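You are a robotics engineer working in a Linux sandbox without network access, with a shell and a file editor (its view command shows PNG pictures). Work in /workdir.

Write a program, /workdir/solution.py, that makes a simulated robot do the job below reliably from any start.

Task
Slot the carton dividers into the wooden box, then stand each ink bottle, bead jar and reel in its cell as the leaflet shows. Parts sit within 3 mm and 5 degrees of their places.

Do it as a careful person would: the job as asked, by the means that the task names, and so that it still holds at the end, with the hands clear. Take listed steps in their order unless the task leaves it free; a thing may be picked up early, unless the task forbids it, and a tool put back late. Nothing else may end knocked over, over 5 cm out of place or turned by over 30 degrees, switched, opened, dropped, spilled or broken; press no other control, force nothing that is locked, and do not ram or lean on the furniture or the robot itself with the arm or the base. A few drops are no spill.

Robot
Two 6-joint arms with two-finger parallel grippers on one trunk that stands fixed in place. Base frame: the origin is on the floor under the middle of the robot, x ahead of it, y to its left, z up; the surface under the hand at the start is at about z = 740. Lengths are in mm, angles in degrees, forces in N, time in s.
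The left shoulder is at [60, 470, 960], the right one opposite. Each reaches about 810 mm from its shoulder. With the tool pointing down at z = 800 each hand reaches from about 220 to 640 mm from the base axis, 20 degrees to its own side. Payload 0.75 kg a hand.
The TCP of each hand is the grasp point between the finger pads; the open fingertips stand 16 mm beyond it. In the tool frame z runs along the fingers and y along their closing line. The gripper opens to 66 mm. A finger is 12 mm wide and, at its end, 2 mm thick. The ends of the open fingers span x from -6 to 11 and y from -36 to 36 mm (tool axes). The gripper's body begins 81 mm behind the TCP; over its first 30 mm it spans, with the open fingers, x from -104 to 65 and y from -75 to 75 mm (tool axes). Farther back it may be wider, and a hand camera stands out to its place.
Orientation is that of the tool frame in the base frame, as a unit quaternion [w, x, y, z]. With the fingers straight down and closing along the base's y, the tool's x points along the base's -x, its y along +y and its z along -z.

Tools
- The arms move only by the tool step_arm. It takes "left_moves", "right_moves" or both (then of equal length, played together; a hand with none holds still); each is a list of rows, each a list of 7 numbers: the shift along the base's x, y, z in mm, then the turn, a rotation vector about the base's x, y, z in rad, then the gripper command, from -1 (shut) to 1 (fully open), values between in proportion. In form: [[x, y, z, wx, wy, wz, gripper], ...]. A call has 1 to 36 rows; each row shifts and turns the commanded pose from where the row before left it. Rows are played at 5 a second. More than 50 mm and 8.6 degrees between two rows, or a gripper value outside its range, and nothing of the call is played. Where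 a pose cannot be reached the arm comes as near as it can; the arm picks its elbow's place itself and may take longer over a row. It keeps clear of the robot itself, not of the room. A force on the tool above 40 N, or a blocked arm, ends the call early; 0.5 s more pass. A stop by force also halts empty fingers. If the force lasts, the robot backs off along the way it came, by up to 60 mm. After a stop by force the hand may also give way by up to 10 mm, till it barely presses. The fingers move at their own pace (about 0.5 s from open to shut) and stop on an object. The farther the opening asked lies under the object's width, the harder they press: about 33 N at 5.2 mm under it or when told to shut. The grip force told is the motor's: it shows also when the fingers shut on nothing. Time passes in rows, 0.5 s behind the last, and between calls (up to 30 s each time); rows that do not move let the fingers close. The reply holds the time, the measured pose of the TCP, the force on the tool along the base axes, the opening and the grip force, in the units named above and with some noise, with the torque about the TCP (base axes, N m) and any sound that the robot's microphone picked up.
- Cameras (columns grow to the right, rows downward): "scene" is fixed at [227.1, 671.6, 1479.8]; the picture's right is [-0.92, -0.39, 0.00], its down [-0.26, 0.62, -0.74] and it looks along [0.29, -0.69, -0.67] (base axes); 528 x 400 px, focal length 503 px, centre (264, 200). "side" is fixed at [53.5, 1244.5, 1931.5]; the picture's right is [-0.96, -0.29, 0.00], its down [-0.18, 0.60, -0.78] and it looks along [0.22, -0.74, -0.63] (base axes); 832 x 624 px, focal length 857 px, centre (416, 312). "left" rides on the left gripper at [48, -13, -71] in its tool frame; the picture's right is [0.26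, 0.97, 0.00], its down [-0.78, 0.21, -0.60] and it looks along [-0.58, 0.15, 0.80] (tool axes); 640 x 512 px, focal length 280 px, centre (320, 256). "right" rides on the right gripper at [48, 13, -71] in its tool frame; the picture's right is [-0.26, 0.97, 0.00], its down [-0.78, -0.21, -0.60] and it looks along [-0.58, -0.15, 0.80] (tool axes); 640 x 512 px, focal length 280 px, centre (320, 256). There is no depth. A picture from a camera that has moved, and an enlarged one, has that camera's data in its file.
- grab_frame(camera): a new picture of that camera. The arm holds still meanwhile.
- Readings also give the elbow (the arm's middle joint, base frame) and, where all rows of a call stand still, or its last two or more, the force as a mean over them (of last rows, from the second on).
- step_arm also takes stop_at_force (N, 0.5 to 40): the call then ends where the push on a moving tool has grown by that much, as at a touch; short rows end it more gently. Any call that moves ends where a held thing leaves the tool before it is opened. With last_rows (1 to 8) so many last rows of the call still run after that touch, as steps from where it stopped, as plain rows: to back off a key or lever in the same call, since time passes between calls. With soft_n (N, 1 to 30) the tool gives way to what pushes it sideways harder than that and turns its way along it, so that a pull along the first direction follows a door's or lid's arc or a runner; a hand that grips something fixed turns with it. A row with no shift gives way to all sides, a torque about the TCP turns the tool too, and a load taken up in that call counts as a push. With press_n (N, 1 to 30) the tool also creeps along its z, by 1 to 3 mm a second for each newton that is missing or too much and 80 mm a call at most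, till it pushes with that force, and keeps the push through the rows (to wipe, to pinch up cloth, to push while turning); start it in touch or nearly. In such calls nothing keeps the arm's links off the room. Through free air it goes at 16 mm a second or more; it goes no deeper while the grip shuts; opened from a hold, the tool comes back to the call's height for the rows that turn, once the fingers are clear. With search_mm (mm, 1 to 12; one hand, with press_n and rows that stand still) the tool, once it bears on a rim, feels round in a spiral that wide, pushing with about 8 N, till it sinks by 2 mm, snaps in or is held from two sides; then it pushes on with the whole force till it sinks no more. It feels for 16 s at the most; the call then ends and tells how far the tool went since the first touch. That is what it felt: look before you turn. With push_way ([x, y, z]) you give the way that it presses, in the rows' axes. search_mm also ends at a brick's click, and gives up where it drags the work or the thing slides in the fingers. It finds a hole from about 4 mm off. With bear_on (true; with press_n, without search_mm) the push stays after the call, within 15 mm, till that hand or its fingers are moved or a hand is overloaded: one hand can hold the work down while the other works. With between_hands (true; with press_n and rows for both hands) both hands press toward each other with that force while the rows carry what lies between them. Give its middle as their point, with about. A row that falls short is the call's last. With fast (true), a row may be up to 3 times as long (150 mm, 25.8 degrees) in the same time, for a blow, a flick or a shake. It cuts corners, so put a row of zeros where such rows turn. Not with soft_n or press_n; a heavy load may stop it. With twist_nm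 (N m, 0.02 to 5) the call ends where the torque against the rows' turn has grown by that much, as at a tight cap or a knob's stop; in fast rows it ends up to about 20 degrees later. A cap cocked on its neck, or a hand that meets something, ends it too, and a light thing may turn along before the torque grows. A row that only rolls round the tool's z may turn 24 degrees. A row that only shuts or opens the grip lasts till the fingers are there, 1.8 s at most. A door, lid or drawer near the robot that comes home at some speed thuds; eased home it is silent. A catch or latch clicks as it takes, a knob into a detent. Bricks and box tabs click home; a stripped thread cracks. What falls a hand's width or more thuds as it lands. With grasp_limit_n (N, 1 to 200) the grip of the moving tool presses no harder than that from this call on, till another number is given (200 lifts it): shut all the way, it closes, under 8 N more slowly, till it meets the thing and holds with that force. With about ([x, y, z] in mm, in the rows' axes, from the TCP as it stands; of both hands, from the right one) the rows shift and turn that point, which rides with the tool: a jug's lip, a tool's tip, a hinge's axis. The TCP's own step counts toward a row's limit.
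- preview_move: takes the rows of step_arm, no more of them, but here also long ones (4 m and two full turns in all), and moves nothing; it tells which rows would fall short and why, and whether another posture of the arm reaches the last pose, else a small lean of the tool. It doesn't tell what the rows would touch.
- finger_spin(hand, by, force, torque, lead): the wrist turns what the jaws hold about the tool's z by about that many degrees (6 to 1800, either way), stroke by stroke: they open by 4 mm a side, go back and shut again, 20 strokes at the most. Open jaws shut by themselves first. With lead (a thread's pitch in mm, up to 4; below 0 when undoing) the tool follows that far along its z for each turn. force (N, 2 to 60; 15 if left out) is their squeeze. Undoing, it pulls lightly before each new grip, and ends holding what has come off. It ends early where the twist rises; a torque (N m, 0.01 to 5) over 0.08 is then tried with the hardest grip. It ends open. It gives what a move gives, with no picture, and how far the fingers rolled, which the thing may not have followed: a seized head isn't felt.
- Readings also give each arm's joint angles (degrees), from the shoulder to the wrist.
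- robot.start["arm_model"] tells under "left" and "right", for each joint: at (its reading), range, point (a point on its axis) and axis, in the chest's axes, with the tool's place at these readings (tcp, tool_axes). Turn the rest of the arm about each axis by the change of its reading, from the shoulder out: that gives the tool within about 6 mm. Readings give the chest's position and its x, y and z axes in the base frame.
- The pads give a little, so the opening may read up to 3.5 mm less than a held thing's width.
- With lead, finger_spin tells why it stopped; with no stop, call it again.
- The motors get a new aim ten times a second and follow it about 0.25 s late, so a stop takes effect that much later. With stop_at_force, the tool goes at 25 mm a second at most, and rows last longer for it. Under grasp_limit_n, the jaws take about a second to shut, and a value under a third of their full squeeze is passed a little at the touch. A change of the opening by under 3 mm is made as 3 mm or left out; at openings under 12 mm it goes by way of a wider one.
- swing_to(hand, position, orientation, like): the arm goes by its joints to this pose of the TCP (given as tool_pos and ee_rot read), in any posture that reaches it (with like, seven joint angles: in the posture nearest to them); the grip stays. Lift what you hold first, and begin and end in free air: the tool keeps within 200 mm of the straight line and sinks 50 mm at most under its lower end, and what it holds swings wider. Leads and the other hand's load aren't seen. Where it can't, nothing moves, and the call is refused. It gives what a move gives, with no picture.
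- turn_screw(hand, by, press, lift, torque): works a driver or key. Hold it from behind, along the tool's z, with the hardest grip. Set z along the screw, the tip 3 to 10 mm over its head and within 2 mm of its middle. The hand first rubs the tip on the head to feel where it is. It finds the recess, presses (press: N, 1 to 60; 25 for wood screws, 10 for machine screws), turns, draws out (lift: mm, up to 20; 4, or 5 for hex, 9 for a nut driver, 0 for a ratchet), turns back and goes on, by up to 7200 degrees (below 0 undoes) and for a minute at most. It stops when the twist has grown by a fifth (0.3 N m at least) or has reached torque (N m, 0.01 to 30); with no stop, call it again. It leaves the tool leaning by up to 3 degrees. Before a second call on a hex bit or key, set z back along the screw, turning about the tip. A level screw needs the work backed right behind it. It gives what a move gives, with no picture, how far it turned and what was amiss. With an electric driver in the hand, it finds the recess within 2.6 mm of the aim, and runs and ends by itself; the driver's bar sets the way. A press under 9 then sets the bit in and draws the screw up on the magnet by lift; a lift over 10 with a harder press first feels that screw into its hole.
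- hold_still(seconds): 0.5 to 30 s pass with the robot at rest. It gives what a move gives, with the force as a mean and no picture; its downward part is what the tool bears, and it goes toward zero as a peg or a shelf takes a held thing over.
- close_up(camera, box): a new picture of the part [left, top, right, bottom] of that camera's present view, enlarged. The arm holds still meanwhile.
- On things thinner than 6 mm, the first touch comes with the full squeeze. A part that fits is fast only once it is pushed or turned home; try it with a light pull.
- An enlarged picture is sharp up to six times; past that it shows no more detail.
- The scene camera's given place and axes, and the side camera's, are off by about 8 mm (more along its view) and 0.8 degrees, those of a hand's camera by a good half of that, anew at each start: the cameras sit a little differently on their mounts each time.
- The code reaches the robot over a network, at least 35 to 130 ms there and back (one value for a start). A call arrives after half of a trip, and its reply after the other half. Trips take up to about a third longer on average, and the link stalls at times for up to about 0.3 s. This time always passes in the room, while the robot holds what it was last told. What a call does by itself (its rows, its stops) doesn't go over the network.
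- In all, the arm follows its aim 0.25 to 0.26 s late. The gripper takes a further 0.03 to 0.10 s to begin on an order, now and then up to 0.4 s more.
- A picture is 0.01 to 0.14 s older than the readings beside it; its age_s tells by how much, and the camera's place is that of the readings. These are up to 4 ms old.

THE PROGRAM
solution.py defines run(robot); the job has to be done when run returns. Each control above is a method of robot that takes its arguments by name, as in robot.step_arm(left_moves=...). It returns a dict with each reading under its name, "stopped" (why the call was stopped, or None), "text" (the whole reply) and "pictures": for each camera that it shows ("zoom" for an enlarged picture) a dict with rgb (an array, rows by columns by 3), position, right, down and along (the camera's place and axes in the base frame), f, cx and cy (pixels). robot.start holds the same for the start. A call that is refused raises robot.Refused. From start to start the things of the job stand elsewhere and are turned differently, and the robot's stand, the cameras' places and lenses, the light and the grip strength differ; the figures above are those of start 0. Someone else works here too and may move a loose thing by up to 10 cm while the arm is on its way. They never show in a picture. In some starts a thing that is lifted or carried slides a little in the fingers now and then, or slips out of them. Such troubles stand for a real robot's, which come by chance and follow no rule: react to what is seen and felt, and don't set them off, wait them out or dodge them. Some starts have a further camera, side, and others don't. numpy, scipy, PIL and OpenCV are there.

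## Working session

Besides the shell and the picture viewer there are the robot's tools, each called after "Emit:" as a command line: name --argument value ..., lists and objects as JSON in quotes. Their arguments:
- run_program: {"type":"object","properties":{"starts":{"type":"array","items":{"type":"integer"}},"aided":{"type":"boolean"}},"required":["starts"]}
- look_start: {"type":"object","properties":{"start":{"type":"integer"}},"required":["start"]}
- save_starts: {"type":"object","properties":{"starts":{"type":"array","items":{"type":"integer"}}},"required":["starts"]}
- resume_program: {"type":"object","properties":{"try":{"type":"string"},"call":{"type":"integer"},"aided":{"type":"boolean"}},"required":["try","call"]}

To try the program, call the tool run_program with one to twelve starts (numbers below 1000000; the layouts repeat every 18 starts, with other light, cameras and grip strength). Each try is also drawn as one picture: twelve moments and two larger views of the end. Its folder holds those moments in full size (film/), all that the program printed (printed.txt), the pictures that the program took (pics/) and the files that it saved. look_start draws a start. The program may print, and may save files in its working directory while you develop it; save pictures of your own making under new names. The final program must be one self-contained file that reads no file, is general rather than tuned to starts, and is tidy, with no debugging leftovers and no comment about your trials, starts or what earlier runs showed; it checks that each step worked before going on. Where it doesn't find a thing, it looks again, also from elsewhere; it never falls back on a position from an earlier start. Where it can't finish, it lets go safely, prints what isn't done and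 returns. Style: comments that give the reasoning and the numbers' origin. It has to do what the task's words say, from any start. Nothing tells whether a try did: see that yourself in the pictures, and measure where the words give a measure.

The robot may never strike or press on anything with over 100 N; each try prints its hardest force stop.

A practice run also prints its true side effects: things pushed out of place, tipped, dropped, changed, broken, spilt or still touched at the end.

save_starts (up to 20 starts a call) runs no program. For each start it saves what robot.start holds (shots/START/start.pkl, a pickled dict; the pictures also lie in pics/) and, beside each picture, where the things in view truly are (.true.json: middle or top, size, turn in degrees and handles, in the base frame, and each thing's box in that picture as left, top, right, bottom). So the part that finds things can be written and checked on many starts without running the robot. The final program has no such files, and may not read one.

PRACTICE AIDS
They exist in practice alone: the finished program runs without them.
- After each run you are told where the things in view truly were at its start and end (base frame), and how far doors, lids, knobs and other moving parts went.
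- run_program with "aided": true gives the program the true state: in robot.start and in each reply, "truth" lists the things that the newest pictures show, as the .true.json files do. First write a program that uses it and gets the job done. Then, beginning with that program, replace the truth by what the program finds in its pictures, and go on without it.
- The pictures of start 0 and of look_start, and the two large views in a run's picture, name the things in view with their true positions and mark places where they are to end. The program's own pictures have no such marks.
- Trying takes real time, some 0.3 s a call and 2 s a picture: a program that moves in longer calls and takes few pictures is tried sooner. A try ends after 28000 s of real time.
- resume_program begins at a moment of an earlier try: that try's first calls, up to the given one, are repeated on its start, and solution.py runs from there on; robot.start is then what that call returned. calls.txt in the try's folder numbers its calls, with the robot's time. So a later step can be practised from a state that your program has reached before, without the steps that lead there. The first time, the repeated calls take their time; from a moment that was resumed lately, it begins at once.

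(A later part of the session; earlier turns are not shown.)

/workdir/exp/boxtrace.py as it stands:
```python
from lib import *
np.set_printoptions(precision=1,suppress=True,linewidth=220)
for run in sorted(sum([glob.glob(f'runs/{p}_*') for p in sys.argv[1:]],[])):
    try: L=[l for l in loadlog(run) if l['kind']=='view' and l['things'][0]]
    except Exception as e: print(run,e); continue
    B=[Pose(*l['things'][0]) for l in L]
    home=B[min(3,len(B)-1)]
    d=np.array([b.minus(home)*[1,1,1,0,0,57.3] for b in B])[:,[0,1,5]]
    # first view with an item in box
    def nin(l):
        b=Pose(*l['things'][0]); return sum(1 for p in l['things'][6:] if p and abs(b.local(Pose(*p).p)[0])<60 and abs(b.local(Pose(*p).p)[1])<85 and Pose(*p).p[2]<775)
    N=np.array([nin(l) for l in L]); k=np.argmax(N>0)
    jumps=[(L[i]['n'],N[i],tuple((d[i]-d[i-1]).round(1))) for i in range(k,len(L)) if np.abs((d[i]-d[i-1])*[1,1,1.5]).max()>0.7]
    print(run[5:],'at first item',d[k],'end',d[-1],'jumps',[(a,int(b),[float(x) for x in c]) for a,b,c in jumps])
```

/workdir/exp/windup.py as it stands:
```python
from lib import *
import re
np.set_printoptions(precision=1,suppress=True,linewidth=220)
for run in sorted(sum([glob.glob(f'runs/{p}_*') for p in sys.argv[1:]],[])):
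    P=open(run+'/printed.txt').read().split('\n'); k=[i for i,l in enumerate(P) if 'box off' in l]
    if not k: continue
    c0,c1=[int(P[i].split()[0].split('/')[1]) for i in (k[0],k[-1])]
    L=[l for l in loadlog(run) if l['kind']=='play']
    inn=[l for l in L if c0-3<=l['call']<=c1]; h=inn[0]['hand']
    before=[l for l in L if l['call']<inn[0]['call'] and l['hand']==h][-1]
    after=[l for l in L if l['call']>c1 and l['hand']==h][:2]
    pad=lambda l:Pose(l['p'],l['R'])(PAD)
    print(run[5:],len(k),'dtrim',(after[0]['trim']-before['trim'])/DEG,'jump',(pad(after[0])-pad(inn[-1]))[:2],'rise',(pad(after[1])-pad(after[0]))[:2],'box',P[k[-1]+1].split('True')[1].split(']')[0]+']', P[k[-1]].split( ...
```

Emit:
run_program --starts '[225,186,228,229,230,231,232,233,234,235,236,237]'

```text
start 225: the program ran to its end; ended at 929 s after 720 calls; force stops 0; side effects: none; picture: runs/027_start225/film.png
truly, at the start (base frame, mm): long divider middle [565.0, 245.0, 760.0], turned -90.0 degrees; long divider middle [605.0, 245.0, 760.0], turned -90.0 degrees; short divider middle [445.0, 245.0, 760.0], turned -90.0 degrees; short divider middle [485.0, 245.0, 760.0], turned -90.0 degrees; short divider middle [525.0, 245.0, 760.0], turned -90.0 degrees; red ink bottle middle [580.0, -237.0, 778.0], turned -90.0 degrees; yellow ink bottle middle [398.0, -26.0, 778.0], turned 39.0 degrees; green ink bottle middle [583.0, -375.0, 778.0], turned -157.0 degrees; blue ink bottle middle [525.0, -365.0, 778.0], turned 105.0 degrees; pink bead jar middle [468.0, -275.0, 772.0], turned 178.0 degrees; teal bead jar middle [587.0, -162.0, 772.0], turned 53.0 degrees; purple bead jar middle [641.0, -41.0, 772.0], turned -159.0 degrees; orange bead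 jar middle [631.0, 107.0, 772.0], turned 10.0 degrees; white thread reel middle [684.0, -127.0, 775.0], turned -87.0 degrees; brown thread reel middle [510.0, -175.0, 775.0], turned -90.0 degrees; grey thread reel middle [522.0, -306.0, 775.0], turned -86.0 degrees
truly, at the end (base frame, mm): long divider middle [503.0, -14.0, 765.0], turned -90.0 degrees; long divider middle [548.0, -14.0, 765.0], turned -90.0 degrees; short divider middle [525.0, 31.0, 765.0], turned 0.0 degrees; short divider middle [526.0, -14.0, 765.0], turned 180.0 degrees; short divider middle [526.0, -59.0, 765.0], turned 0.0 degrees; red ink bottle middle [571.0, 53.0, 783.0], turned -115.0 degrees; yellow ink bottle middle [571.0, 10.0, 783.0], turned 120.0 degrees; green ink bottle middle [571.0, -37.0, 783.0], turned -30.0 degrees; blue ink bottle middle [570.0, -81.0, 783.0], turned 63.0 degrees; pink bead jar middle [525.0, 53.0, 777.0], turned 171.0 degrees; teal bead jar middle [525.0, 9.0, 777.0], turned 137.0 degrees; purple bead jar middle [526.0, -37.0, 777.0], turned -142.0 degrees; orange bead jar middle [525.0, -81.0, 777.0], turned -33.0 degrees; white thread reel middle [481.0, 53.0, 780.0], turned -58.0 degrees; brown thread reel middle [480.0, 9.0, 780.0], turned -71.0 degrees; grey thread reel middle [481.0, -36.0, 780.0], turned -46.0 degrees
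                                                                                                                                                                                                                                                                                                                                                                                                                                                                                                                                                                                                                                                                                                                                                                                                                                                                                                                                                                                                                                                                                                                                                                                                                                                                                                                                                                                                                                                                                                                                                                                                                                                                                                                                                                                                                                                                                                                                                                                                                                                                                                                                                                                                                                                                                                                                                                                                                                                                                                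                                                                           
All parts are in place.

start 186: the program ran to its end; ended at 997 s after 701 calls; force stops 0; side effects: none; picture: runs/027_start186/film.png
truly, at the start (base frame, mm): long divider middle [565.0, 245.0, 760.0], turned -90.0 degrees; long divider middle [605.0, 245.0, 760.0], turned -90.0 degrees; short divider middle [445.0, 245.0, 760.0], turned -90.0 degrees; short divider middle [485.0, 245.0, 760.0], turned -90.0 degrees; short divider middle [525.0, 245.0, 760.0], turned -90.0 degrees; red ink bottle middle [650.0, -60.0, 778.0], turned 122.0 degrees; yellow ink bottle middle [335.0, -30.0, 769.0], turned 140.0 degrees; green ink bottle middle [748.0, -309.0, 756.0], turned -88.0 degrees; blue ink bottle middle [599.0, -261.0, 778.0], turned 74.0 degrees; pink bead jar middle [377.0, -255.0, 763.0], turned -98.0 degrees; teal bead jar middle [637.0, -143.0, 772.0], turned 43.0 degrees; purple bead jar middle [510.0, -237.0, 772.0], turned -90.0 degrees; orange bead jar middle [580.0, -175.0, 772.0], turned -90.0 degrees; white thread reel middle [650.0, -237.0, 775.0], turned -90.0 degrees; brown thread reel middle [664.0, 20.0, 775.0], turned 148.0 degrees; grey thread reel middle [676.0, -377.0, 775.0], turned 178.0 degrees
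truly, at the end (base frame, mm): long divider middle [547.0, -15.0, 765.0], turned -90.0 degrees; long divider middle [503.0, -15.0, 765.0], turned -90.0 degrees; short divider middle [526.0, 29.0, 765.0], turned 0.0 degrees; short divider middle [525.0, -61.0, 765.0], turned 0.0 degrees; short divider middle [525.0, -16.0, 765.0], turned 0.0 degrees; red ink bottle middle [571.0, 52.0, 783.0], turned 152.0 degrees; yellow ink bottle middle [570.0, 7.0, 783.0], turned -118.0 degrees; green ink bottle middle [570.0, -39.0, 783.0], turned 129.0 degrees; blue ink bottle middle [570.0, -84.0, 783.0], turned 37.0 degrees; pink bead jar middle [525.0, 53.0, 777.0], turned -117.0 degrees; teal bead jar middle [525.0, 7.0, 777.0], turned 67.0 degrees; purple bead jar middle [526.0, -38.0, 777.0], turned -108.0 degrees; orange bead jar middle [524.0, -83.0, 777.0], turned -42.0 degrees; white thread reel middle [480.0, 52.0, 780.0], turned -78.0 degrees; brown thread reel middle [480.0, 8.0, 780.0], turned -164.0 degrees; grey thread reel middle [479.0, -38.0, 780.0], turned -134.0 degrees
                                                                                                                                                                                                                                                                                                                                                                                                                                                                                                                                                                                                                                                                                                                                                                                                                                                                                                                                                                                                                                                                                                                                                                                                                                                                                                                                                   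                                                                                                                                                                                                                                                                                                                                                                                                                                                                                                                                                                                                                                                                                                                                                                                                                                                                                                                                                                                                                                                                                                                                                                                                                        
All parts are in place.

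start 228: the program ran to its end; ended at 929 s after 693 calls; force stops 0; side effects: none; picture: runs/027_start228/film.png
truly, at the start (base frame, mm): long divider middle [565.0, 245.0, 760.0], turned -90.0 degrees; long divider middle [605.0, 245.0, 760.0], turned -90.0 degrees; short divider middle [445.0, 245.0, 760.0], turned -90.0 degrees; short divider middle [485.0, 245.0, 760.0], turned -90.0 degrees; short divider middle [525.0, 245.0, 760.0], turned -90.0 degrees; red ink bottle middle [643.0, -111.0, 778.0], turned 147.0 degrees; yellow ink bottle middle [398.0, -94.0, 778.0], turned -151.0 degrees; green ink bottle middle [582.0, -377.0, 778.0], turned -95.0 degrees; blue ink bottle middle [712.0, -319.0, 769.0], turned 71.0 degrees; pink bead jar middle [404.0, -348.0, 772.0], turned 102.0 degrees; teal bead jar middle [639.0, 39.0, 772.0], turned -149.0 degrees; purple bead jar middle [531.0, -227.0, 772.0], turned -65.0 degrees; orange bead jar middle [580.0, -175.0, 772.0], turned -90.0 degrees; white thread reel middle [650.0, -237.0, 775.0], turned -90.0 degrees; brown thread reel middle [510.0, -175.0, 775.0], turned -90.0 degrees; grey thread reel middle [595.0, -265.0, 775.0], turned -42.0 degrees
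truly, at the end (base frame, mm): long divider middle [502.0, -15.0, 765.0], turned -90.0 degrees; long divider middle [547.0, -15.0, 765.0], turned -90.0 degrees; short divider middle [525.0, 30.0, 765.0], turned 0.0 degrees; short divider middle [524.0, -59.0, 765.0], turned 0.0 degrees; short divider middle [524.0, -15.0, 765.0], turned 0.0 degrees; red ink bottle middle [569.0, 52.0, 783.0], turned -163.0 degrees; yellow ink bottle middle [569.0, 7.0, 783.0], turned -121.0 degrees; green ink bottle middle [570.0, -39.0, 783.0], turned 13.0 degrees; blue ink bottle middle [570.0, -82.0, 783.0], turned 71.0 degrees; pink bead jar middle [524.0, 53.0, 777.0], turned 65.0 degrees; teal bead jar middle [525.0, 8.0, 777.0], turned -120.0 degrees; purple bead jar middle [524.0, -37.0, 777.0], turned -65.0 degrees; orange bead jar middle [525.0, -81.0, 777.0], turned -36.0 degrees; white thread reel middle [480.0, 53.0, 780.0], turned -78.0 degrees; brown thread reel middle [480.0, 8.0, 780.0], turned -60.0 degrees; grey thread reel middle [480.0, -37.0, 780.0], turned 0.0 degrees
                                                                                                                                                                                                                                                                                                                                                                                                                                                                                                                                                                                                                                                                                                                                                                                                                                                                                                                                                                                                                                                                                                                                                                                                                                                                                                                                                        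                                                                                                                                                                                                                                                                                                                                                                                                                                                                                                                                                                                                                                                                                                                                                                                                                                                                                                                                                                                                                                                                                                                                                                                                                   
All parts are in place.

start 229: the program ran to its end; ended at 1063 s after 680 calls; force stops 0; side effects: none; picture: runs/027_start229/film.png
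truly, at the start (base frame, mm): long divider middle [565.0, 345.0, 760.0], turned -90.0 degrees; long divider middle [605.0, 345.0, 760.0], turned -90.0 degrees; short divider middle [445.0, 345.0, 760.0], turned -90.0 degrees; short divider middle [485.0, 345.0, 760.0], turned -90.0 degrees; short divider middle [525.0, 345.0, 760.0], turned -90.0 degrees; red ink bottle middle [653.0, 55.0, 778.0], turned -155.0 degrees; yellow ink bottle middle [282.0, 55.0, 769.0], turned -106.0 degrees; green ink bottle middle [634.0, -239.0, 778.0], turned -106.0 degrees; blue ink bottle middle [560.0, -152.0, 778.0], turned -165.0 degrees; pink bead jar middle [351.0, -282.0, 757.0], turned -90.0 degrees; teal bead jar middle [665.0, -38.0, 772.0], turned -40.0 degrees; purple bead jar middle [510.0, -137.0, 772.0], turned -90.0 degrees; orange bead jar middle [673.0, 200.0, 772.0], turned -32.0 degrees; white thread reel middle [650.0, -137.0, 775.0], turned -90.0 degrees; brown thread reel middle [510.0, -75.0, 775.0], turned -90.0 degrees; grey thread reel middle [593.0, -334.0, 756.0], turned -180.0 degrees
truly, at the end (base frame, mm): long divider middle [503.0, 85.0, 765.0], turned 90.0 degrees; long divider middle [548.0, 84.0, 765.0], turned -90.0 degrees; short divider middle [526.0, 130.0, 765.0], turned 0.0 degrees; short divider middle [525.0, 85.0, 765.0], turned 180.0 degrees; short divider middle [525.0, 40.0, 765.0], turned 0.0 degrees; red ink bottle middle [570.0, 151.0, 783.0], turned -126.0 degrees; yellow ink bottle middle [570.0, 109.0, 783.0], turned 55.0 degrees; green ink bottle middle [571.0, 62.0, 783.0], turned -53.0 degrees; blue ink bottle middle [570.0, 18.0, 783.0], turned -106.0 degrees; pink bead jar middle [525.0, 153.0, 777.0], turned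 73.0 degrees; teal bead jar middle [526.0, 107.0, 777.0], turned -11.0 degrees; purple bead jar middle [525.0, 62.0, 777.0], turned -25.0 degrees; orange bead jar middle [525.0, 18.0, 777.0], turned -75.0 degrees; white thread reel middle [481.0, 152.0, 780.0], turned -132.0 degrees; brown thread reel middle [480.0, 107.0, 780.0], turned -49.0 degrees; grey thread reel middle [480.0, 64.0, 780.0], turned -81.0 degrees
                                                                                                                                                                                                                                                                                                                                                                                                                                                                                                                                                                                                                                                                                                                                                                                                                                                                                                                                                                                                                                                                                                                                                                                                                                                                                                                                                                                                                                                                                                                                                                                                                                                                                                                                                                                                                                                                                                                                                                                                                                                         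                                                                                                                                                                                                                                                                                                                                                                                                                                                                                                                  
All parts are in place.

start 230: the program ran to its end; ended at 1060 s after 735 calls; force stops 0; side effects: none; picture: runs/027_start230/film.png
truly, at the start (base frame, mm): long divider middle [565.0, 295.0, 760.0], turned -90.0 degrees; long divider middle [605.0, 295.0, 760.0], turned -90.0 degrees; short divider middle [445.0, 295.0, 760.0], turned -90.0 degrees; short divider middle [485.0, 295.0, 760.0], turned -90.0 degrees; short divider middle [525.0, 295.0, 760.0], turned -90.0 degrees; red ink bottle middle [605.0, -187.0, 778.0], turned -99.0 degrees; yellow ink bottle middle [376.0, -67.0, 769.0], turned -166.0 degrees; green ink bottle middle [527.0, -297.0, 778.0], turned 99.0 degrees; blue ink bottle middle [588.0, -271.0, 778.0], turned -158.0 degrees; pink bead jar middle [409.0, -156.0, 772.0], turned -90.0 degrees; teal bead jar middle [669.0, 30.0, 772.0], turned -124.0 degrees; purple bead jar middle [510.0, -187.0, 772.0], turned -90.0 degrees; orange bead jar middle [644.0, 91.0, 772.0], turned -112.0 degrees; white thread reel middle [566.0, -97.0, 775.0], turned 48.0 degrees; brown thread reel middle [639.0, -87.0, 775.0], turned 165.0 degrees; grey thread reel middle [734.0, -308.0, 756.0], turned 90.0 degrees
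truly, at the end (base frame, mm): long divider middle [501.0, 35.0, 765.0], turned -90.0 degrees; long divider middle [546.0, 35.0, 765.0], turned -90.0 degrees; short divider middle [524.0, 80.0, 765.0], turned -180.0 degrees; short divider middle [524.0, 35.0, 765.0], turned 0.0 degrees; short divider middle [523.0, -10.0, 765.0], turned 0.0 degrees; red ink bottle middle [568.0, 103.0, 783.0], turned 81.0 degrees; yellow ink bottle middle [567.0, 58.0, 783.0], turned -117.0 degrees; green ink bottle middle [569.0, 11.0, 783.0], turned -147.0 degrees; blue ink bottle middle [569.0, -33.0, 783.0], turned -66.0 degrees; pink bead jar middle [523.0, 103.0, 777.0], turned -121.0 degrees; teal bead jar middle [524.0, 57.0, 777.0], turned -110.0 degrees; purple bead jar middle [524.0, 13.0, 777.0], turned -173.0 degrees; orange bead jar middle [524.0, -33.0, 777.0], turned -130.0 degrees; white thread reel middle [479.0, 102.0, 780.0], turned 108.0 degrees; brown thread reel middle [479.0, 57.0, 780.0], turned 179.0 degrees; grey thread reel middle [479.0, 13.0, 780.0], turned -154.0 degrees
                                                                                                                                                                                                                                                                                                                                                                                                                                                                                                                                                                                                                                                                                                                                                                                                                                                                                                                                                                                                                                                                                                                                                                                                                                                                                                                                             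                                                                                                                                                                                                                                                                                                                                                                                                                                                                                                                                                                                                                                                                                                                                                                                                                                                                                                                                                                                                                                                                                                                                                                                                                              
All parts are in place.

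start 231: the program ran to its end; ended at 1041 s after 770 calls; force stops 0; side effects: none; picture: runs/027_start231/film.png
truly, at the start (base frame, mm): long divider middle [565.0, 245.0, 760.0], turned -90.0 degrees; long divider middle [605.0, 245.0, 760.0], turned -90.0 degrees; short divider middle [445.0, 245.0, 760.0], turned -90.0 degrees; short divider middle [485.0, 245.0, 760.0], turned -90.0 degrees; short divider middle [525.0, 245.0, 760.0], turned -90.0 degrees; red ink bottle middle [580.0, -237.0, 778.0], turned -90.0 degrees; yellow ink bottle middle [340.0, -88.0, 769.0], turned -88.0 degrees; green ink bottle middle [625.0, -392.0, 778.0], turned -6.0 degrees; blue ink bottle middle [571.0, -354.0, 778.0], turned -153.0 degrees; pink bead jar middle [302.0, -227.0, 763.0], turned -18.0 degrees; teal bead jar middle [646.0, -129.0, 772.0], turned 1.0 degrees; purple bead jar middle [510.0, -237.0, 772.0], turned -90.0 degrees; orange bead jar middle [580.0, -175.0, 772.0], turned -90.0 degrees; white thread reel middle [650.0, -237.0, 775.0], turned -90.0 degrees; brown thread reel middle [631.0, -61.0, 775.0], turned 26.0 degrees; grey thread reel middle [663.0, -312.0, 775.0], turned -7.0 degrees
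truly, at the end (base frame, mm): long divider middle [547.0, -15.0, 765.0], turned -89.0 degrees; long divider middle [503.0, -15.0, 765.0], turned -89.0 degrees; short divider middle [525.0, 30.0, 765.0], turned 1.0 degrees; short divider middle [526.0, -60.0, 765.0], turned 1.0 degrees; short divider middle [525.0, -15.0, 765.0], turned 1.0 degrees; red ink bottle middle [570.0, 53.0, 783.0], turned 12.0 degrees; yellow ink bottle middle [570.0, 9.0, 783.0], turned -4.0 degrees; green ink bottle middle [572.0, -37.0, 783.0], turned 152.0 degrees; blue ink bottle middle [572.0, -83.0, 783.0], turned -146.0 degrees; pink bead jar middle [525.0, 52.0, 777.0], turned -54.0 degrees; teal bead jar middle [525.0, 7.0, 777.0], turned 14.0 degrees; purple bead jar middle [526.0, -37.0, 777.0], turned -90.0 degrees; orange bead jar middle [525.0, -82.0, 777.0], turned -42.0 degrees; white thread reel middle [480.0, 51.0, 780.0], turned -30.0 degrees; brown thread reel middle [481.0, 7.0, 780.0], turned -16.0 degrees; grey thread reel middle [481.0, -38.0, 780.0], turned 35.0 degrees
                                                                                                                                                                                                                                                                                                                                                                                                                                                                                                                                                                                                                                                                                                                                                                                                                                                                                                                                                                                                                                                                                                                                                                                                                                                                                                                                                         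                                                                                                                                                                                                                                                                                                                                                                                                                                                                                                                                                                                                                                                                                                                                                                                                                                                                                                                                                                                                                                                                                                                                                                                                                  
All parts are in place.

start 232: the program ran to its end; ended at 1010 s after 782 calls; force stops 0; side effects: none; picture: runs/027_start232/film.png
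truly, at the start (base frame, mm): long divider middle [565.0, 145.0, 760.0], turned -90.0 degrees; long divider middle [605.0, 145.0, 760.0], turned -90.0 degrees; short divider middle [445.0, 145.0, 760.0], turned -90.0 degrees; short divider middle [485.0, 145.0, 760.0], turned -90.0 degrees; short divider middle [525.0, 145.0, 760.0], turned -90.0 degrees; red ink bottle middle [604.0, -256.0, 778.0], turned 52.0 degrees; yellow ink bottle middle [399.0, -220.0, 778.0], turned 72.0 degrees; green ink bottle middle [599.0, -458.0, 778.0], turned -173.0 degrees; blue ink bottle middle [526.0, -439.0, 778.0], turned -170.0 degrees; pink bead jar middle [429.0, -311.0, 772.0], turned 64.0 degrees; teal bead jar middle [665.0, -242.0, 772.0], turned 36.0 degrees; purple bead jar middle [506.0, -262.0, 772.0], turned 162.0 degrees; orange bead jar middle [662.0, -162.0, 772.0], turned 33.0 degrees; white thread reel middle [509.0, -345.0, 775.0], turned 78.0 degrees; brown thread reel middle [599.0, 16.0, 775.0], turned -57.0 degrees; grey thread reel middle [655.0, -403.0, 775.0], turned -27.0 degrees
truly, at the end (base frame, mm): long divider middle [502.0, -116.0, 765.0], turned -90.0 degrees; long divider middle [547.0, -115.0, 765.0], turned -90.0 degrees; short divider middle [525.0, -70.0, 765.0], turned 1.0 degrees; short divider middle [525.0, -115.0, 765.0], turned -180.0 degrees; short divider middle [525.0, -160.0, 765.0], turned -180.0 degrees; red ink bottle middle [570.0, -47.0, 783.0], turned 56.0 degrees; yellow ink bottle middle [570.0, -94.0, 783.0], turned 30.0 degrees; green ink bottle middle [570.0, -138.0, 783.0], turned -144.0 degrees; blue ink bottle middle [569.0, -182.0, 783.0], turned 168.0 degrees; pink bead jar middle [523.0, -48.0, 777.0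], turned 27.0 degrees; teal bead jar middle [525.0, -93.0, 777.0], turned 84.0 degrees; purple bead jar middle [525.0, -138.0, 777.0], turned -139.0 degrees; orange bead jar middle [526.0, -183.0, 777.0], turned -40.0 degrees; white thread reel middle [479.0, -48.0, 780.0], turned 78.0 degrees; brown thread reel middle [480.0, -94.0, 780.0], turned -45.0 degrees; grey thread reel middle [481.0, -138.0, 780.0], turned 2.0 degrees
                                                                                                                                                                                                                                                                                                                                                                                                                                                                                                                                                                                                                                                                                                                                                                                                                                                                                                                                                                                                                                                                                                                                                                                                                                                                                                                                                                                                                                                                                                                                                                                                                                                                                                                                                                                                                                                                                                                                                                                                                                              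                                                                                                                                                                                                                                                                                                                                                                                                                                                                                                                             
All parts are in place.

start 233: the program ran to its end; ended at 1039 s after 758 calls; force stops 0; side effects: none; picture: runs/027_start233/film.png
truly, at the start (base frame, mm): long divider middle [565.0, 245.0, 760.0], turned -90.0 degrees; long divider middle [605.0, 245.0, 760.0], turned -90.0 degrees; short divider middle [445.0, 245.0, 760.0], turned -90.0 degrees; short divider middle [485.0, 245.0, 760.0], turned -90.0 degrees; short divider middle [525.0, 245.0, 760.0], turned -90.0 degrees; red ink bottle middle [682.0, -151.0, 778.0], turned -147.0 degrees; yellow ink bottle middle [305.0, -112.0, 769.0], turned -47.0 degrees; green ink bottle middle [632.0, -331.0, 778.0], turned 107.0 degrees; blue ink bottle middle [528.0, -329.0, 778.0], turned -54.0 degrees; pink bead jar middle [315.0, -307.0, 763.0], turned 0.0 degrees; teal bead jar middle [666.0, -60.0, 772.0], turned 39.0 degrees; purple bead jar middle [510.0, -237.0, 772.0], turned -90.0 degrees; orange bead jar middle [614.0, -157.0, 772.0], turned 143.0 degrees; white thread reel middle [650.0, -237.0, 775.0], turned -90.0 degrees; brown thread reel middle [510.0, -175.0, 775.0], turned -90.0 degrees; grey thread reel middle [734.0, -359.0, 756.0], turned -91.0 degrees
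truly, at the end (base frame, mm): long divider middle [547.0, -15.0, 765.0], turned -90.0 degrees; long divider middle [502.0, -15.0, 765.0], turned -90.0 degrees; short divider middle [525.0, 30.0, 765.0], turned 0.0 degrees; short divider middle [525.0, -15.0, 765.0], turned 0.0 degrees; short divider middle [525.0, -60.0, 765.0], turned 0.0 degrees; red ink bottle middle [569.0, 52.0, 783.0], turned -99.0 degrees; yellow ink bottle middle [570.0, 7.0, 783.0], turned 31.0 degrees; green ink bottle middle [570.0, -38.0, 783.0], turned -146.0 degrees; blue ink bottle middle [569.0, -82.0, 783.0], turned -60.0 degrees; pink bead jar middle [524.0, 53.0, 777.0], turned -85.0 degrees; teal bead jar middle [525.0, 7.0, 777.0], turned 15.0 degrees; purple bead jar middle [525.0, -37.0, 777.0], turned -120.0 degrees; orange bead jar middle [524.0, -83.0, 777.0], turned -170.0 degrees; white thread reel middle [481.0, 53.0, 780.0], turned -30.0 degrees; brown thread reel middle [480.0, 8.0, 780.0], turned -60.0 degrees; grey thread reel middle [479.0, -37.0, 780.0], turned -129.0 degrees
                                                                                                                                                                                                                                                                                                                                                                                                                                                                                                                                                                                                                                                                                                                                                                                                                                                                                                                                                                                                                                                                                                                                                                                                                                                                                                                                                    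                                                                                                                                                                                                                                                                                                                                                                                                                                                                                                                                                                                                                                                                                                                                                                                                                                                                                                                                                                                                                                                                                                                                                                                                                       
All parts are in place.

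start 234: the program ran to its end; ended at 970 s after 697 calls; force stops 0; side effects: none; picture: runs/027_start234/film.png
truly, at the start (base frame, mm): long divider middle [565.0, 245.0, 760.0], turned -90.0 degrees; long divider middle [605.0, 245.0, 760.0], turned -90.0 degrees; short divider middle [445.0, 245.0, 760.0], turned -90.0 degrees; short divider middle [485.0, 245.0, 760.0], turned -90.0 degrees; short divider middle [525.0, 245.0, 760.0], turned -90.0 degrees; red ink bottle middle [661.0, -35.0, 778.0], turned 47.0 degrees; yellow ink bottle middle [328.0, -10.0, 769.0], turned 44.0 degrees; green ink bottle middle [623.0, -328.0, 778.0], turned 136.0 degrees; blue ink bottle middle [507.0, -339.0, 778.0], turned 79.0 degrees; pink bead jar middle [408.0, -285.0, 772.0], turned 169.0 degrees; teal bead jar middle [681.0, 141.0, 772.0], turned -166.0 degrees; purple bead jar middle [651.0, -133.0, 772.0], turned 159.0 degrees; orange bead jar middle [635.0, 84.0, 772.0], turned 15.0 degrees; white thread reel middle [648.0, -197.0, 775.0], turned 157.0 degrees; brown thread reel middle [532.0, -235.0, 775.0], turned 127.0 degrees; grey thread reel middle [685.0, -364.0, 775.0], turned -20.0 degrees
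truly, at the end (base frame, mm): long divider middle [502.0, -14.0, 765.0], turned -90.0 degrees; long divider middle [547.0, -14.0, 765.0], turned -90.0 degrees; short divider middle [525.0, 30.0, 765.0], turned 0.0 degrees; short divider middle [525.0, -15.0, 765.0], turned 0.0 degrees; short divider middle [524.0, -60.0, 765.0], turned 0.0 degrees; red ink bottle middle [570.0, 53.0, 783.0], turned 71.0 degrees; yellow ink bottle middle [569.0, 8.0, 783.0], turned 158.0 degrees; green ink bottle middle [570.0, -37.0, 783.0], turned -117.0 degrees; blue ink bottle middle [569.0, -82.0, 783.0], turned 26.0 degrees; pink bead jar middle [524.0, 53.0, 777.0], turned 108.0 degrees; teal bead jar middle [525.0, 7.0, 777.0], turned -167.0 degrees; purple bead jar middle [524.0, -37.0, 777.0], turned -154.0 degrees; orange bead jar middle [525.0, -82.0, 777.0], turned -118.0 degrees; white thread reel middle [480.0, 54.0, 780.0], turned -143.0 degrees; brown thread reel middle [479.0, 8.0, 780.0], turned 97.0 degrees; grey thread reel middle [481.0, -37.0, 780.0], turned 9.0 degrees
                                                                                                                                                                                                                                                                                                                                                                                                                                                                                                                                                                                                                                                                                                                                                                                                                                                                                                                                                                                                                                                                                                                                                                                                                                                                                                                                                      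                                                                                                                                                                                                                                                                                                                                                                                                                                                                                                                                                                                                                                                                                                                                                                                                                                                                                                                                                                                                                                                                                                                                                                                                                     
All parts are in place.

start 235: the program ran to its end; ended at 997 s after 710 calls; force stops 0; side effects: none; picture: runs/027_start235/film.png
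truly, at the start (base frame, mm): long divider middle [565.0, 295.0, 760.0], turned -90.0 degrees; long divider middle [605.0, 295.0, 760.0], turned -90.0 degrees; short divider middle [445.0, 295.0, 760.0], turned -90.0 degrees; short divider middle [485.0, 295.0, 760.0], turned -90.0 degrees; short divider middle [525.0, 295.0, 760.0], turned -90.0 degrees; red ink bottle middle [650.0, -119.0, 778.0], turned -6.0 degrees; yellow ink bottle middle [317.0, 88.0, 769.0], turned 128.0 degrees; green ink bottle middle [684.0, -220.0, 778.0], turned 99.0 degrees; blue ink bottle middle [747.0, -275.0, 756.0], turned 89.0 degrees; pink bead jar middle [428.0, -206.0, 772.0], turned 17.0 degrees; teal bead jar middle [636.0, 75.0, 772.0], turned 101.0 degrees; purple bead jar middle [524.0, -183.0, 772.0], turned 24.0 degrees; orange bead jar middle [580.0, -125.0, 772.0], turned -90.0 degrees; white thread reel middle [637.0, -33.0, 775.0], turned -70.0 degrees; brown thread reel middle [656.0, 25.0, 775.0], turned -101.0 degrees; grey thread reel middle [522.0, -281.0, 775.0], turned 74.0 degrees
truly, at the end (base frame, mm): long divider middle [502.0, 35.0, 765.0], turned -90.0 degrees; long divider middle [547.0, 35.0, 765.0], turned -90.0 degrees; short divider middle [525.0, 79.0, 765.0], turned 180.0 degrees; short divider middle [525.0, 35.0, 765.0], turned 0.0 degrees; short divider middle [525.0, -10.0, 765.0], turned 0.0 degrees; red ink bottle middle [570.0, 103.0, 783.0], turned 156.0 degrees; yellow ink bottle middle [570.0, 59.0, 783.0], turned 25.0 degrees; green ink bottle middle [569.0, 11.0, 783.0], turned 87.0 degrees; blue ink bottle middle [570.0, -34.0, 783.0], turned 170.0 degrees; pink bead jar middle [525.0, 101.0, 777.0], turned -97.0 degrees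; teal bead jar middle [525.0, 57.0, 777.0], turned 154.0 degrees; purple bead jar middle [525.0, 13.0, 777.0], turned 125.0 degrees; orange bead jar middle [525.0, -33.0, 777.0], turned -30.0 degrees; white thread reel middle [480.0, 104.0, 780.0], turned -41.0 degrees; brown thread reel middle [480.0, 57.0, 780.0], turned -29.0 degrees; grey thread reel middle [480.0, 13.0, 780.0], turned 44.0 degrees
                                                                                                                                                                                                                                                                                                                                                                                                                                                                                                                                                                                                                                                                                                                                                                                                                                                                                                                                                                                                                                                                                                                                                                                                                                                                                                                                                                                                                                                                                                                                                                                                                                                                                                                                                                                                                                                                                                                                                                                                                                                                         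                                                                                                                                                                                                                                                                                                                                                                                                                                                                                                  
All parts are in place.

start 236: the program ran to its end; ended at 1186 s after 791 calls; force stops 0; side effects: none; picture: runs/027_start236/film.png
truly, at the start (base frame, mm): long divider middle [565.0, 345.0, 760.0], turned -90.0 degrees; long divider middle [605.0, 345.0, 760.0], turned -90.0 degrees; short divider middle [445.0, 345.0, 760.0], turned -90.0 degrees; short divider middle [485.0, 345.0, 760.0], turned -90.0 degrees; short divider middle [525.0, 345.0, 760.0], turned -90.0 degrees; red ink bottle middle [669.0, -140.0, 778.0], turned -46.0 degrees; yellow ink bottle middle [340.0, -92.0, 756.0], turned 87.0 degrees; green ink bottle middle [625.0, -333.0, 756.0], turned -180.0 degrees; blue ink bottle middle [610.0, -225.0, 778.0], turned -92.0 degrees; pink bead jar middle [466.0, -279.0, 772.0], turned 48.0 degrees; teal bead jar middle [500.0, -118.0, 772.0], turned -18.0 degrees; purple bead jar middle [631.0, 108.0, 772.0], turned 16.0 degrees; orange bead jar middle [631.0, 216.0, 772.0], turned -155.0 degrees; white thread reel middle [556.0, -61.0, 775.0], turned 87.0 degrees; brown thread reel middle [670.0, 34.0, 775.0], turned 131.0 degrees; grey thread reel middle [539.0, -262.0, 775.0], turned 33.0 degrees
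truly, at the end (base frame, mm): long divider middle [547.0, 85.0, 765.0], turned 90.0 degrees; long divider middle [503.0, 85.0, 765.0], turned -90.0 degrees; short divider middle [525.0, 130.0, 765.0], turned 0.0 degrees; short divider middle [525.0, 85.0, 765.0], turned 0.0 degrees; short divider middle [525.0, 40.0, 765.0], turned 0.0 degrees; red ink bottle middle [571.0, 152.0, 783.0], turned 135.0 degrees; yellow ink bottle middle [569.0, 107.0, 783.0], turned -53.0 degrees; green ink bottle middle [570.0, 62.0, 783.0], turned -137.0 degrees; blue ink bottle middle [571.0, 17.0, 783.0], turned -38.0 degrees; pink bead jar middle [526.0, 152.0, 777.0], turned -62.0 degrees; teal bead jar middle [526.0, 107.0, 777.0], turned 24.0 degrees; purple bead jar middle [525.0, 62.0, 777.0], turned -26.0 degrees; orange bead jar middle [524.0, 18.0, 777.0], turned 139.0 degrees; white thread reel middle [480.0, 153.0, 780.0], turned 45.0 degrees; brown thread reel middle [480.0, 108.0, 780.0], turned 173.0 degrees; grey thread reel middle [480.0, 62.0, 780.0], turned 147.0 degrees
                                                                                                                                                                                                                                                                                                                                                                                                                                                                                                                                                                                                                                                                                                                                                                                                                                                                                                                                                                                                                                                                                                                                                                                                                                                                                                                                                       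                                                                                                                                                                                                                                                                                                                                                                                                                                                                                                                                                                                                                                                                                                                                                                                                                                                                                                                                                                                                                                                                                                                                                                                                                    
All parts are in place.

start 237: the program ran to its end; ended at 1259 s after 859 calls; force stops 0; side effects: none; picture: runs/027_start237/film.png
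truly, at the start (base frame, mm): long divider middle [565.0, 245.0, 760.0], turned -90.0 degrees; long divider middle [605.0, 245.0, 760.0], turned -90.0 degrees; short divider middle [445.0, 245.0, 760.0], turned -90.0 degrees; short divider middle [485.0, 245.0, 760.0], turned -90.0 degrees; short divider middle [525.0, 245.0, 760.0], turned -90.0 degrees; red ink bottle middle [634.0, -244.0, 778.0], turned -15.0 degrees; yellow ink bottle middle [351.0, -138.0, 756.0], turned 87.0 degrees; green ink bottle middle [569.0, -440.0, 756.0], turned -180.0 degrees; blue ink bottle middle [509.0, -365.0, 778.0], turned -109.0 degrees; pink bead jar middle [343.0, -285.0, 757.0], turned 92.0 degrees; teal bead jar middle [672.0, -145.0, 772.0], turned 135.0 degrees; purple bead jar middle [510.0, -237.0, 772.0], turned -90.0 degrees; orange bead jar middle [658.0, 116.0, 772.0], turned 60.0 degrees; white thread reel middle [659.0, -78.0, 775.0], turned 58.0 degrees; brown thread reel middle [510.0, -175.0, 775.0], turned -90.0 degrees; grey thread reel middle [654.0, -366.0, 775.0], turned 155.0 degrees
truly, at the end (base frame, mm): long divider middle [503.0, -14.0, 765.0], turned -90.0 degrees; long divider middle [548.0, -14.0, 765.0], turned -90.0 degrees; short divider middle [526.0, 30.0, 765.0], turned 0.0 degrees; short divider middle [526.0, -14.0, 765.0], turned 0.0 degrees; short divider middle [526.0, -59.0, 765.0], turned 0.0 degrees; red ink bottle middle [571.0, 52.0, 783.0], turned -22.0 degrees; yellow ink bottle middle [571.0, 8.0, 783.0], turned 27.0 degrees; green ink bottle middle [570.0, -38.0, 783.0], turned 44.0 degrees; blue ink bottle middle [571.0, -83.0, 783.0], turned -146.0 degrees; pink bead jar middle [526.0, 53.0, 777.0], turned 17.0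 degrees; teal bead jar middle [525.0, 9.0, 777.0], turned 106.0 degrees; purple bead jar middle [525.0, -37.0, 777.0], turned -94.0 degrees; orange bead jar middle [526.0, -82.0, 777.0], turned 37.0 degrees; white thread reel middle [481.0, 54.0, 780.0], turned 82.0 degrees; brown thread reel middle [480.0, 8.0, 780.0], turned -60.0 degrees; grey thread reel middle [480.0, -37.0, 780.0], turned -157.0 degrees
                                                                                                                                                                                                                                                                                                                                                                                                                                                                                                                                                                                                                                                                                                                                                                                                                                                                                                                                                                                                                                                                                                                                                                                                                                                                                                                                                                                                                                                                                                                                                                                                                                                                                                                                                                                                                                                                                                                                                                                                                                                                  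                                                                                                                                                                                                                                                                                                                                                                                                                                                                                                         
All parts are in place.
```

```bash
cd /workdir; ./py exp/windup.py 027; ./py exp/boxtrace.py 027; for d in runs/027_*; do echo "== $d"; grep -E 'While|!!|No way' $d/printed.txt | cut -c1-160; grep ' errors' $d/printed.txt | tail -1 | cut -c1-220;  grep ' placed' $d/printed.txt | sed 's/.*placed //' | awk '{printf "%s %s| ", $1,$2}'; echo; done
```

```text
027_start186 4 dtrim [0. 0. 0. 0. 0. 0.] jump [ 0.4 -0.9] rise [-0.3  2. ] box  [0.12 -0.21 -0.01]  [-0.31 -0.21 -0.14 0.0 0.0 -0.23]
027_start225 10 dtrim [0. 0. 0. 0. 0. 0.] jump [-1.  -0.9] rise [0.7 0.4] box  [-0.06 0.39 0.0]  [0.72 0.54 -0.19 0.0 0.0 -0.02]
027_start228 7 dtrim [0. 0. 0. 0. 0. 0.] jump [ 0.6 -0.4] rise [ 0.3 -0.4] box  [0.06 0.67 -0.0]  [-0.47 -0.43 -0.16 0.0 0.0 -0.18]
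027_start229 6 dtrim [0. 0. 0. 0. 0. 0.] jump [ 0.5 -0.5] rise [ 0.2 -1.1] box  [0.04 0.02 -0.0]  [0.11 0.07 -0.18 0.0 0.0 -0.45]
027_start230 6 dtrim [0. 0. 0. 0. 0. 0.] jump [ 0.9 -1.4] rise [-0.4  1. ] box  [-0.11 0.28 -0.0]  [-0.54 -0.31 -0.11 0.0 0.0 0.08]
027_start231 15 dtrim [0. 0. 0. 0. 0. 0.] jump [ 0.6 -1.5] rise [-1.  -0.3] box  [0.07 -0.32 0.0]  [0.22 0.09 -0.11 0.0 0.0 0.55]
027_start232 9 dtrim [0. 0. 0. 0. 0. 0.] jump [ 0.3 -0.8] rise [0.2 0.5] box  [0.08 -0.71 -0.01]  [-0.59 0.34 -0.1 0.0 0.0 0.18]
027_start233 7 dtrim [0. 0. 0. 0. 0. 0.] jump [0.2 1.7] rise [-0.8  1.5] box  [-0.04 -0.03 -0.0]  [-0.31 0.31 -0.17 0.0 0.0 -0.16]
027_start234 8 dtrim [0. 0. 0. 0. 0. 0.] jump [-0.3  3.1] rise [ 1.  -0.1] box  [-0.12 0.69 -0.0]  [-0.56 -0.38 -0.1 0.0 0.0 0.16]
027_start236 7 dtrim [0. 0. 0. 0. 0. 0.] jump [-0.6 -1.1] rise [0.6 0.6] box  [-0.06 0.02 -0.0]  [0.23 -0.15 -0.19 0.0 0.0 -0.35]
027_start237 6 dtrim [0. 0. 0. 0. 0. 0.] jump [ 0.5 -1. ] rise [-0.2 -1. ] box  [0.13 -0.18 -0.01]  [0.28 0.77 -0.17 0.0 0.0 -0.0]
027_start186 at first item [-0.2 -0.3 -0.3] end [ 0.  -0.2 -0.5] jumps []
027_start225 at first item [ 0.7  1.  -0.1] end [ 0.4  1.1 -0.1] jumps [(229, 7, [-0.1, 0.8, 0.2])]
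027_start228 at first item [-0.5  0.3 -0.2] end [-0.1  0.5 -0.2] jumps []
027_start229 at first item [ 0.2  0.2 -0.4] end [ 0.2  0.3 -0.5] jumps []
027_start230 at first item [-0.7 -0.   0. ] end [-0.9  0.  -0.3] jumps []
027_start231 at first item [0.2 0.1 0.6] end [0.7 0.  0.6] jumps [(302, 11, [-0.5, -0.8, -0.5]), (311, 11, [0.3, 0.8, 0.2])]
027_start232 at first item [-0.6 -0.4  0.5] end [-0.4 -0.1  0.5] jumps []
027_start233 at first item [-0.4  0.4 -0.3] end [-0.5  0.4 -0.3] jumps []
027_start234 at first item [-0.7  0.5  0.1] end [-1.1  0.6  0.1] jumps [(239, 9, [-0.8, -0.0, -0.1]), (248, 9, [1.1, 0.2, 0.1]), (278, 12, [-0.6, 0.4, 0.5])]
027_start235 at first item [ 0.  -0.  -0.3] end [ 0.3  0.1 -0.4] jumps []
027_start236 at first item [ 0.1 -0.2 -0.3] end [ 0.2  0.1 -0.5] jumps []
027_start237 at first item [ 0.4  0.6 -0.1] end [ 0.3  0.7 -0.1] jumps []
== runs/027_start186
997/701 p272 errors [0.14 0.33 0.22 0.35 0.41 0.91 0.68 0.7 1.41 0.71 0.7 0.97 0.84 0.38 1.0 0.91 0.9] [-19.79 -0.21 -0.21] [0.0 0.0 -0.32]
[-0.02 -0.17| [0.07 -0.46| [1.14 0.78| [-1.41 1.1| [0.05 -0.88| [0.18 -0.37| [0.68 -0.4| [0.32 0.54| [-0.38 0.11| [-0.24 0.57| [1.02 -1.63| [2.46 1.49| [-0.49 -0.4| [-0.36 -0.11| [-0.09 0.75| 
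== runs/027_start225
929/720 p284 errors [0.04 0.2 0.39 0.4 0.31 0.51 1.54 0.49 0.79 0.95 1.11 0.75 0.93 0.3 0.8 0.67 0.7] [-19.1 1.13 -0.2] [0.0 0.0 -0.05]
[0.64 1.1| [0.03 -0.04| [0.24 -0.13| [-0.2 0.83| [0.18 1.16| [-1.34 -1.1| [0.14 -0.61| [-0.45 -0.84| [-0.83 0.11| [-0.41 0.56| [0.32 0.45| [-0.03 -0.65| [-0.08 -0.34| 
== runs/027_start228
While bringing the pink jar: the pink jar is not where it was.
930/693 p280 errors [0.13 0.38 0.38 0.37 0.2 0.34 1.37 1.33 0.96 0.82 0.6 0.86 1.26 0.44 0.43 0.71 1.39] [-20.1 0.63 -0.21] [0.0 0.0 -0.23]
[-0.53 -0.99| [0.72 -0.57| [-0.03 0.18| [0.16 0.41| [0.44 0.29| [-0.29 0.64| [-0.84 0.12| [0.29 1.07| [0.36 0.18| [0.57 -0.15| [0.13 -0.41| [0.83 -0.23| 
== runs/027_start229
1063/680 p268 errors [0.29 0.23 0.36 0.35 0.33 1.81 1.24 1.24 0.92 0.87 0.96 0.98 0.67 0.64 1.09 0.98 0.61] [-19.46 0.47 -0.24] [0.0 0.0 -0.44]
[-0.3 1.0| [0.86 -0.74| [-0.37 0.06| [0.42 0.75| [0.2 -1.12| [0.45 -0.5| [-0.67 -0.07| [0.03 0.34| [-0.87 -0.22| [0.07 0.87| [-0.04 -0.42| [-0.68 -0.0| 
== runs/027_start230
1060/735 p278 errors [0.07 0.22 0.44 0.43 0.3 0.65 1.36 1.49 0.81 0.6 0.54 0.71 0.67 0.43 0.77 0.74 0.63] [-20.26 0.25 -0.24] [0.0 0.0 -0.04]
[-0.88 0.47| [-0.12 -0.92| [0.09 0.75| [1.4 -1.25| [-0.64 -2.43| [0.72 -0.44| [0.0 -0.25| [0.24 0.5| [-0.39 0.17| [-0.05 -0.43| [0.73 -0.15| [0.31 0.7| [0.03 -0.43| [0.21 0.28| 
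== runs/027_start231
   !! [492.4, 361] ['stopped in row 16 (right hand): the held thing left the tool; the commanded pose is now the measured one']
While bringing the green bottle: the left arm was stopped: stopped in row 16 (right hand): the held thing left the tool; the commanded pose is now the measured 
1041/770 p320 errors [0.07 0.17 0.39 0.41 0.32 0.85 1.16 1.32 1.3 1.11 0.7 1.0 0.93 0.65 0.92 0.84 0.57] [-19.36 0.05 -0.19] [0.0 0.0 0.69]
[0.11 0.7| [-1.42 0.54| [1.28 1.69| [1.03 0.59| [1.28 -0.1| [1.78 0.27| [0.74 -0.77| [0.12 -0.11| [0.34 0.55| [0.99 -0.19| [-0.64 0.15| [0.59 0.21| [0.44 -0.61| [0.09 -0.09| [0.51 -0.1| 
== runs/027_start232
   !! [572.2, 459] ['stopped in row 8 (right hand): the held thing left the tool; the commanded pose is now the measured one']
While bringing the red bottle: the red bottle slipped out of the right hand.
1010/782 p300 errors [0.26 0.36 0.41 0.36 0.44 0.64 1.18 0.76 1.28 1.03 0.67 0.64 0.58 0.26 0.75 0.89 0.51] [-20.26 -0.06 -0.22] [0.0 0.0 0.52]
[0.47 -0.85| [1.57 0.6| [-1.23 -1.2| [-2.39 -1.29| [0.05 -0.03| [-0.12 0.87| [-1.05 0.17| [0.11 0.1| [0.24 -0.16| [-0.84 0.07| [0.32 -0.28| [0.06 -0.66| [-0.93 -1.31| [0.54 0.47| [-0.03 -0.01| [0.31 1.53| [0.03 0.51| 
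== runs/027_start233
1039/758 p294 errors [0.12 0.09 0.4 0.47 0.45 1.03 0.97 0.56 0.42 0.81 1.21 0.86 0.82 0.82 0.39 0.58 0.22] [-20.03 0.64 -0.23] [0.0 0.0 -0.33]
[1.4 -0.98| [-1.15 0.95| [-1.42 0.99| [-0.12 0.35| [-0.66 -0.69| [0.05 0.6| [0.25 -0.93| [0.27 0.3| [-0.27 0.28| [0.41 -0.47| [0.11 -0.04| [-0.28 0.16| [0.71 -0.27| [0.26 -0.03| [0.42 -0.8| 
== runs/027_start234
   !! [578.7, 409] ['stopped in row 7 (right hand): the held thing left the tool; the commanded pose is now the measured one']
While bringing the blue bottle: the blue bottle slipped out of the right hand.
970/697 p281 errors [0.37 0.55 0.32 0.34 0.37 0.42 0.54 0.34 0.68 1.04 1.16 0.71 0.53 1.16 1.01 1.19 0.52] [-20.29 0.75 -0.22] [0.0 0.0 0.12]
[-0.49 -0.07| [-0.01 -0.3| [0.16 0.72| [-0.8 0.14| [0.26 -0.96| [-0.3 -0.23| [-0.75 -0.37| [0.01 0.45| [-0.74 0.39| [1.01 -0.03| [0.45 0.83| [1.04 -0.5| 
== runs/027_start235
While bringing the brown reel: the brown reel is not where it was.
997/710 p266 errors [0.23 0.11 0.38 0.34 0.5 0.57 1.77 1.26 1.16 1.17 0.53 1.13 1.06 1.26 0.48 0.31 0.47] [-19.55 0.21 -0.23] [0.0 0.0 -0.33]
[-0.11 1.26| [-0.36 -0.79| [-0.1 0.5| [0.48 -0.45| [0.1 -0.02| [0.55 0.5| [0.15 -1.07| [0.84 -0.44| [0.38 -0.33| [0.16 -0.01| [-0.24 1.19| [0.2 0.16| 
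== runs/027_start236
   !! [544.6, 367] ['stopped in row 7 (right hand): the held thing left the tool; the commanded pose is now the measured one']
While bringing the green bottle: the green bottle slipped out of the right hand.
   !! [655.2, 431] ['stopped in row 7 (right hand): the held thing left the tool; the commanded pose is now the measured one']
While bringing the red bottle: the red bottle slipped out of the right hand.
   !! [722.8, 465] ['stopped in row 9 (left hand): the held thing left the tool; the commanded pose is now the measured one']
While bringing the red bottle: the red bottle slipped out of the left hand.
1186/791 p301 errors [0.52 0.22 0.35 0.3 0.1 0.75 1.66 0.39 1.02 1.14 0.76 0.77 0.82 0.54 0.63 0.58 0.25] [-19.41 0.25 -0.23] [0.0 0.0 -0.44]
[-0.95 -2.28| [-0.61 -2.19| [-1.42 -0.45| [-0.33 -0.41| [2.25 0.4| [0.59 -0.48| [1.21 0.22| [0.43 -0.32| [-0.04 -0.23| [0.68 -0.51| [-0.47 0.42| [-0.35 0.56| [0.03 -0.16| [-0.43 0.38| [-0.14 -0.23| 
== runs/027_start237
   !! [644.8, 417] ['stopped in row 7 (right hand): the held thing left the tool; the commanded pose is now the measured one']
While bringing the green bottle: the green bottle slipped out of the right hand.
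   !! [672.6, 432] ['stopped in row 10 (right hand): the held thing left the tool; the commanded pose is now the measured one']
While bringing the green bottle: the green bottle slipped out of the right hand.
1259/859 p334 errors [0.17 0.56 0.5 0.44 0.48 0.81 0.9 1.6 1.68 0.69 1.42 0.86 1.1 1.04 0.75 0.63 0.61] [-19.3 0.9 -0.26] [0.0 0.0 -0.14]
[1.18 0.56| [1.83 0.12| [-1.84 -0.82| [0.07 0.39| [0.79 -0.66| [0.21 -0.68| [-0.38 0.91| [-0.29 0.22| [0.27 -0.35| [0.87 -0.44| [-0.64 -0.13| [-0.28 -0.03| [0.18 0.89| [0.38 -0.5| [0.97 0.07| 
```

```bash
cd /workdir && for s in 231 232 234 236 237; do echo == $s; grep -E '!!|bottle [LR][0-9]|  shut|hold .* bottle' runs/027_start$s/printed.txt | grep -B3 '!!' | cut -c1-140; done
```

```text
== 231
465/342 p161   hold yellow bottle 0.71 0.75 0.53 [-0.69 0.62 -0.84] [-0.52 0.44 -0.38] opening 19.6
473/349 p163 green bottle R32f x0 h50>(0.3)
485/359 p165   shut 20.6 19.6 27.1
   !! [492.4, 361] ['stopped in row 16 (right hand): the held thing left the tool; the commanded pose is now the measured one']
== 232
554/445 p180   hold green bottle 0.8 0.8 0.52 [-0.21 -0.24 -1.16] [0.73 -0.34 0.16] opening 19.5
561/451 p182 red bottle R28f x0 h50>(0.3)
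570/458 p184   shut 20.6 19.7 23.3
   !! [572.2, 459] ['stopped in row 8 (right hand): the held thing left the tool; the commanded pose is now the measured one']
== 234
556/395 p169   hold red bottle 0.95 0.95 0.7 [0.28 0.09 0.21] [-0.76 0.33 0.79] opening 19.5
563/401 p171 blue bottle R24f x0 h50>(0.1)
576/408 p173   shut 20.6 19.6 25.9
   !! [578.7, 409] ['stopped in row 7 (right hand): the held thing left the tool; the commanded pose is now the measured one']
== 236
520/354 p141   hold green bottle 0.97 0.97 0.66 [0.59 0.03 0.42] [0.02 -0.46 0.12] opening 31.1
526/358 p142 green bottle R36f x0 h26>432,-76(8.3)
542/366 p144   shut 32.0 31.1 29.0
   !! [544.6, 367] ['stopped in row 7 (right hand): the held thing left the tool; the commanded pose is now the measured one']
--
631/416 p160   hold green bottle 0.8 0.8 0.65 [-0.47 0.27 -0.3] [-0.47 -0.72 -0.24] opening 19.4
641/424 p162 red bottle R36f x0 h50>432,-76(7.0)
653/430 p164   shut 20.6 19.4 28.8
   !! [655.2, 431] ['stopped in row 7 (right hand): the held thing left the tool; the commanded pose is now the measured one']
--
687/449 p170   hold red bottle 0.91 0.91 1.0 [-1.73 0.08 0.13] [-0.18 -0.4 -0.13] opening 19.7
692/453 p171 red bottle L28f x0 h50>(0.2)
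717/463 p173   shut 20.6 19.4 28.7
   !! [722.8, 465] ['stopped in row 9 (left hand): the held thing left the tool; the commanded pose is now the measured one']
== 237
620/403 p169   hold green bottle 0.91 0.91 0.64 [0.64 0.09 -1.18] [-0.0 -0.24 0.04] opening 31.1
627/407 p170 green bottle R36f x0 h26>595,-172(8.5)
642/416 p172   shut 32.0 31.3 25.4
   !! [644.8, 417] ['stopped in row 7 (right hand): the held thing left the tool; the commanded pose is now the measured one']
655/423 p174 green bottle R36f x0 h26>595,-172(8.5)
669/431 p176   shut 32.0 31.1 26.2
   !! [672.6, 432] ['stopped in row 10 (right hand): the held thing left the tool; the commanded pose is now the measured one']
```

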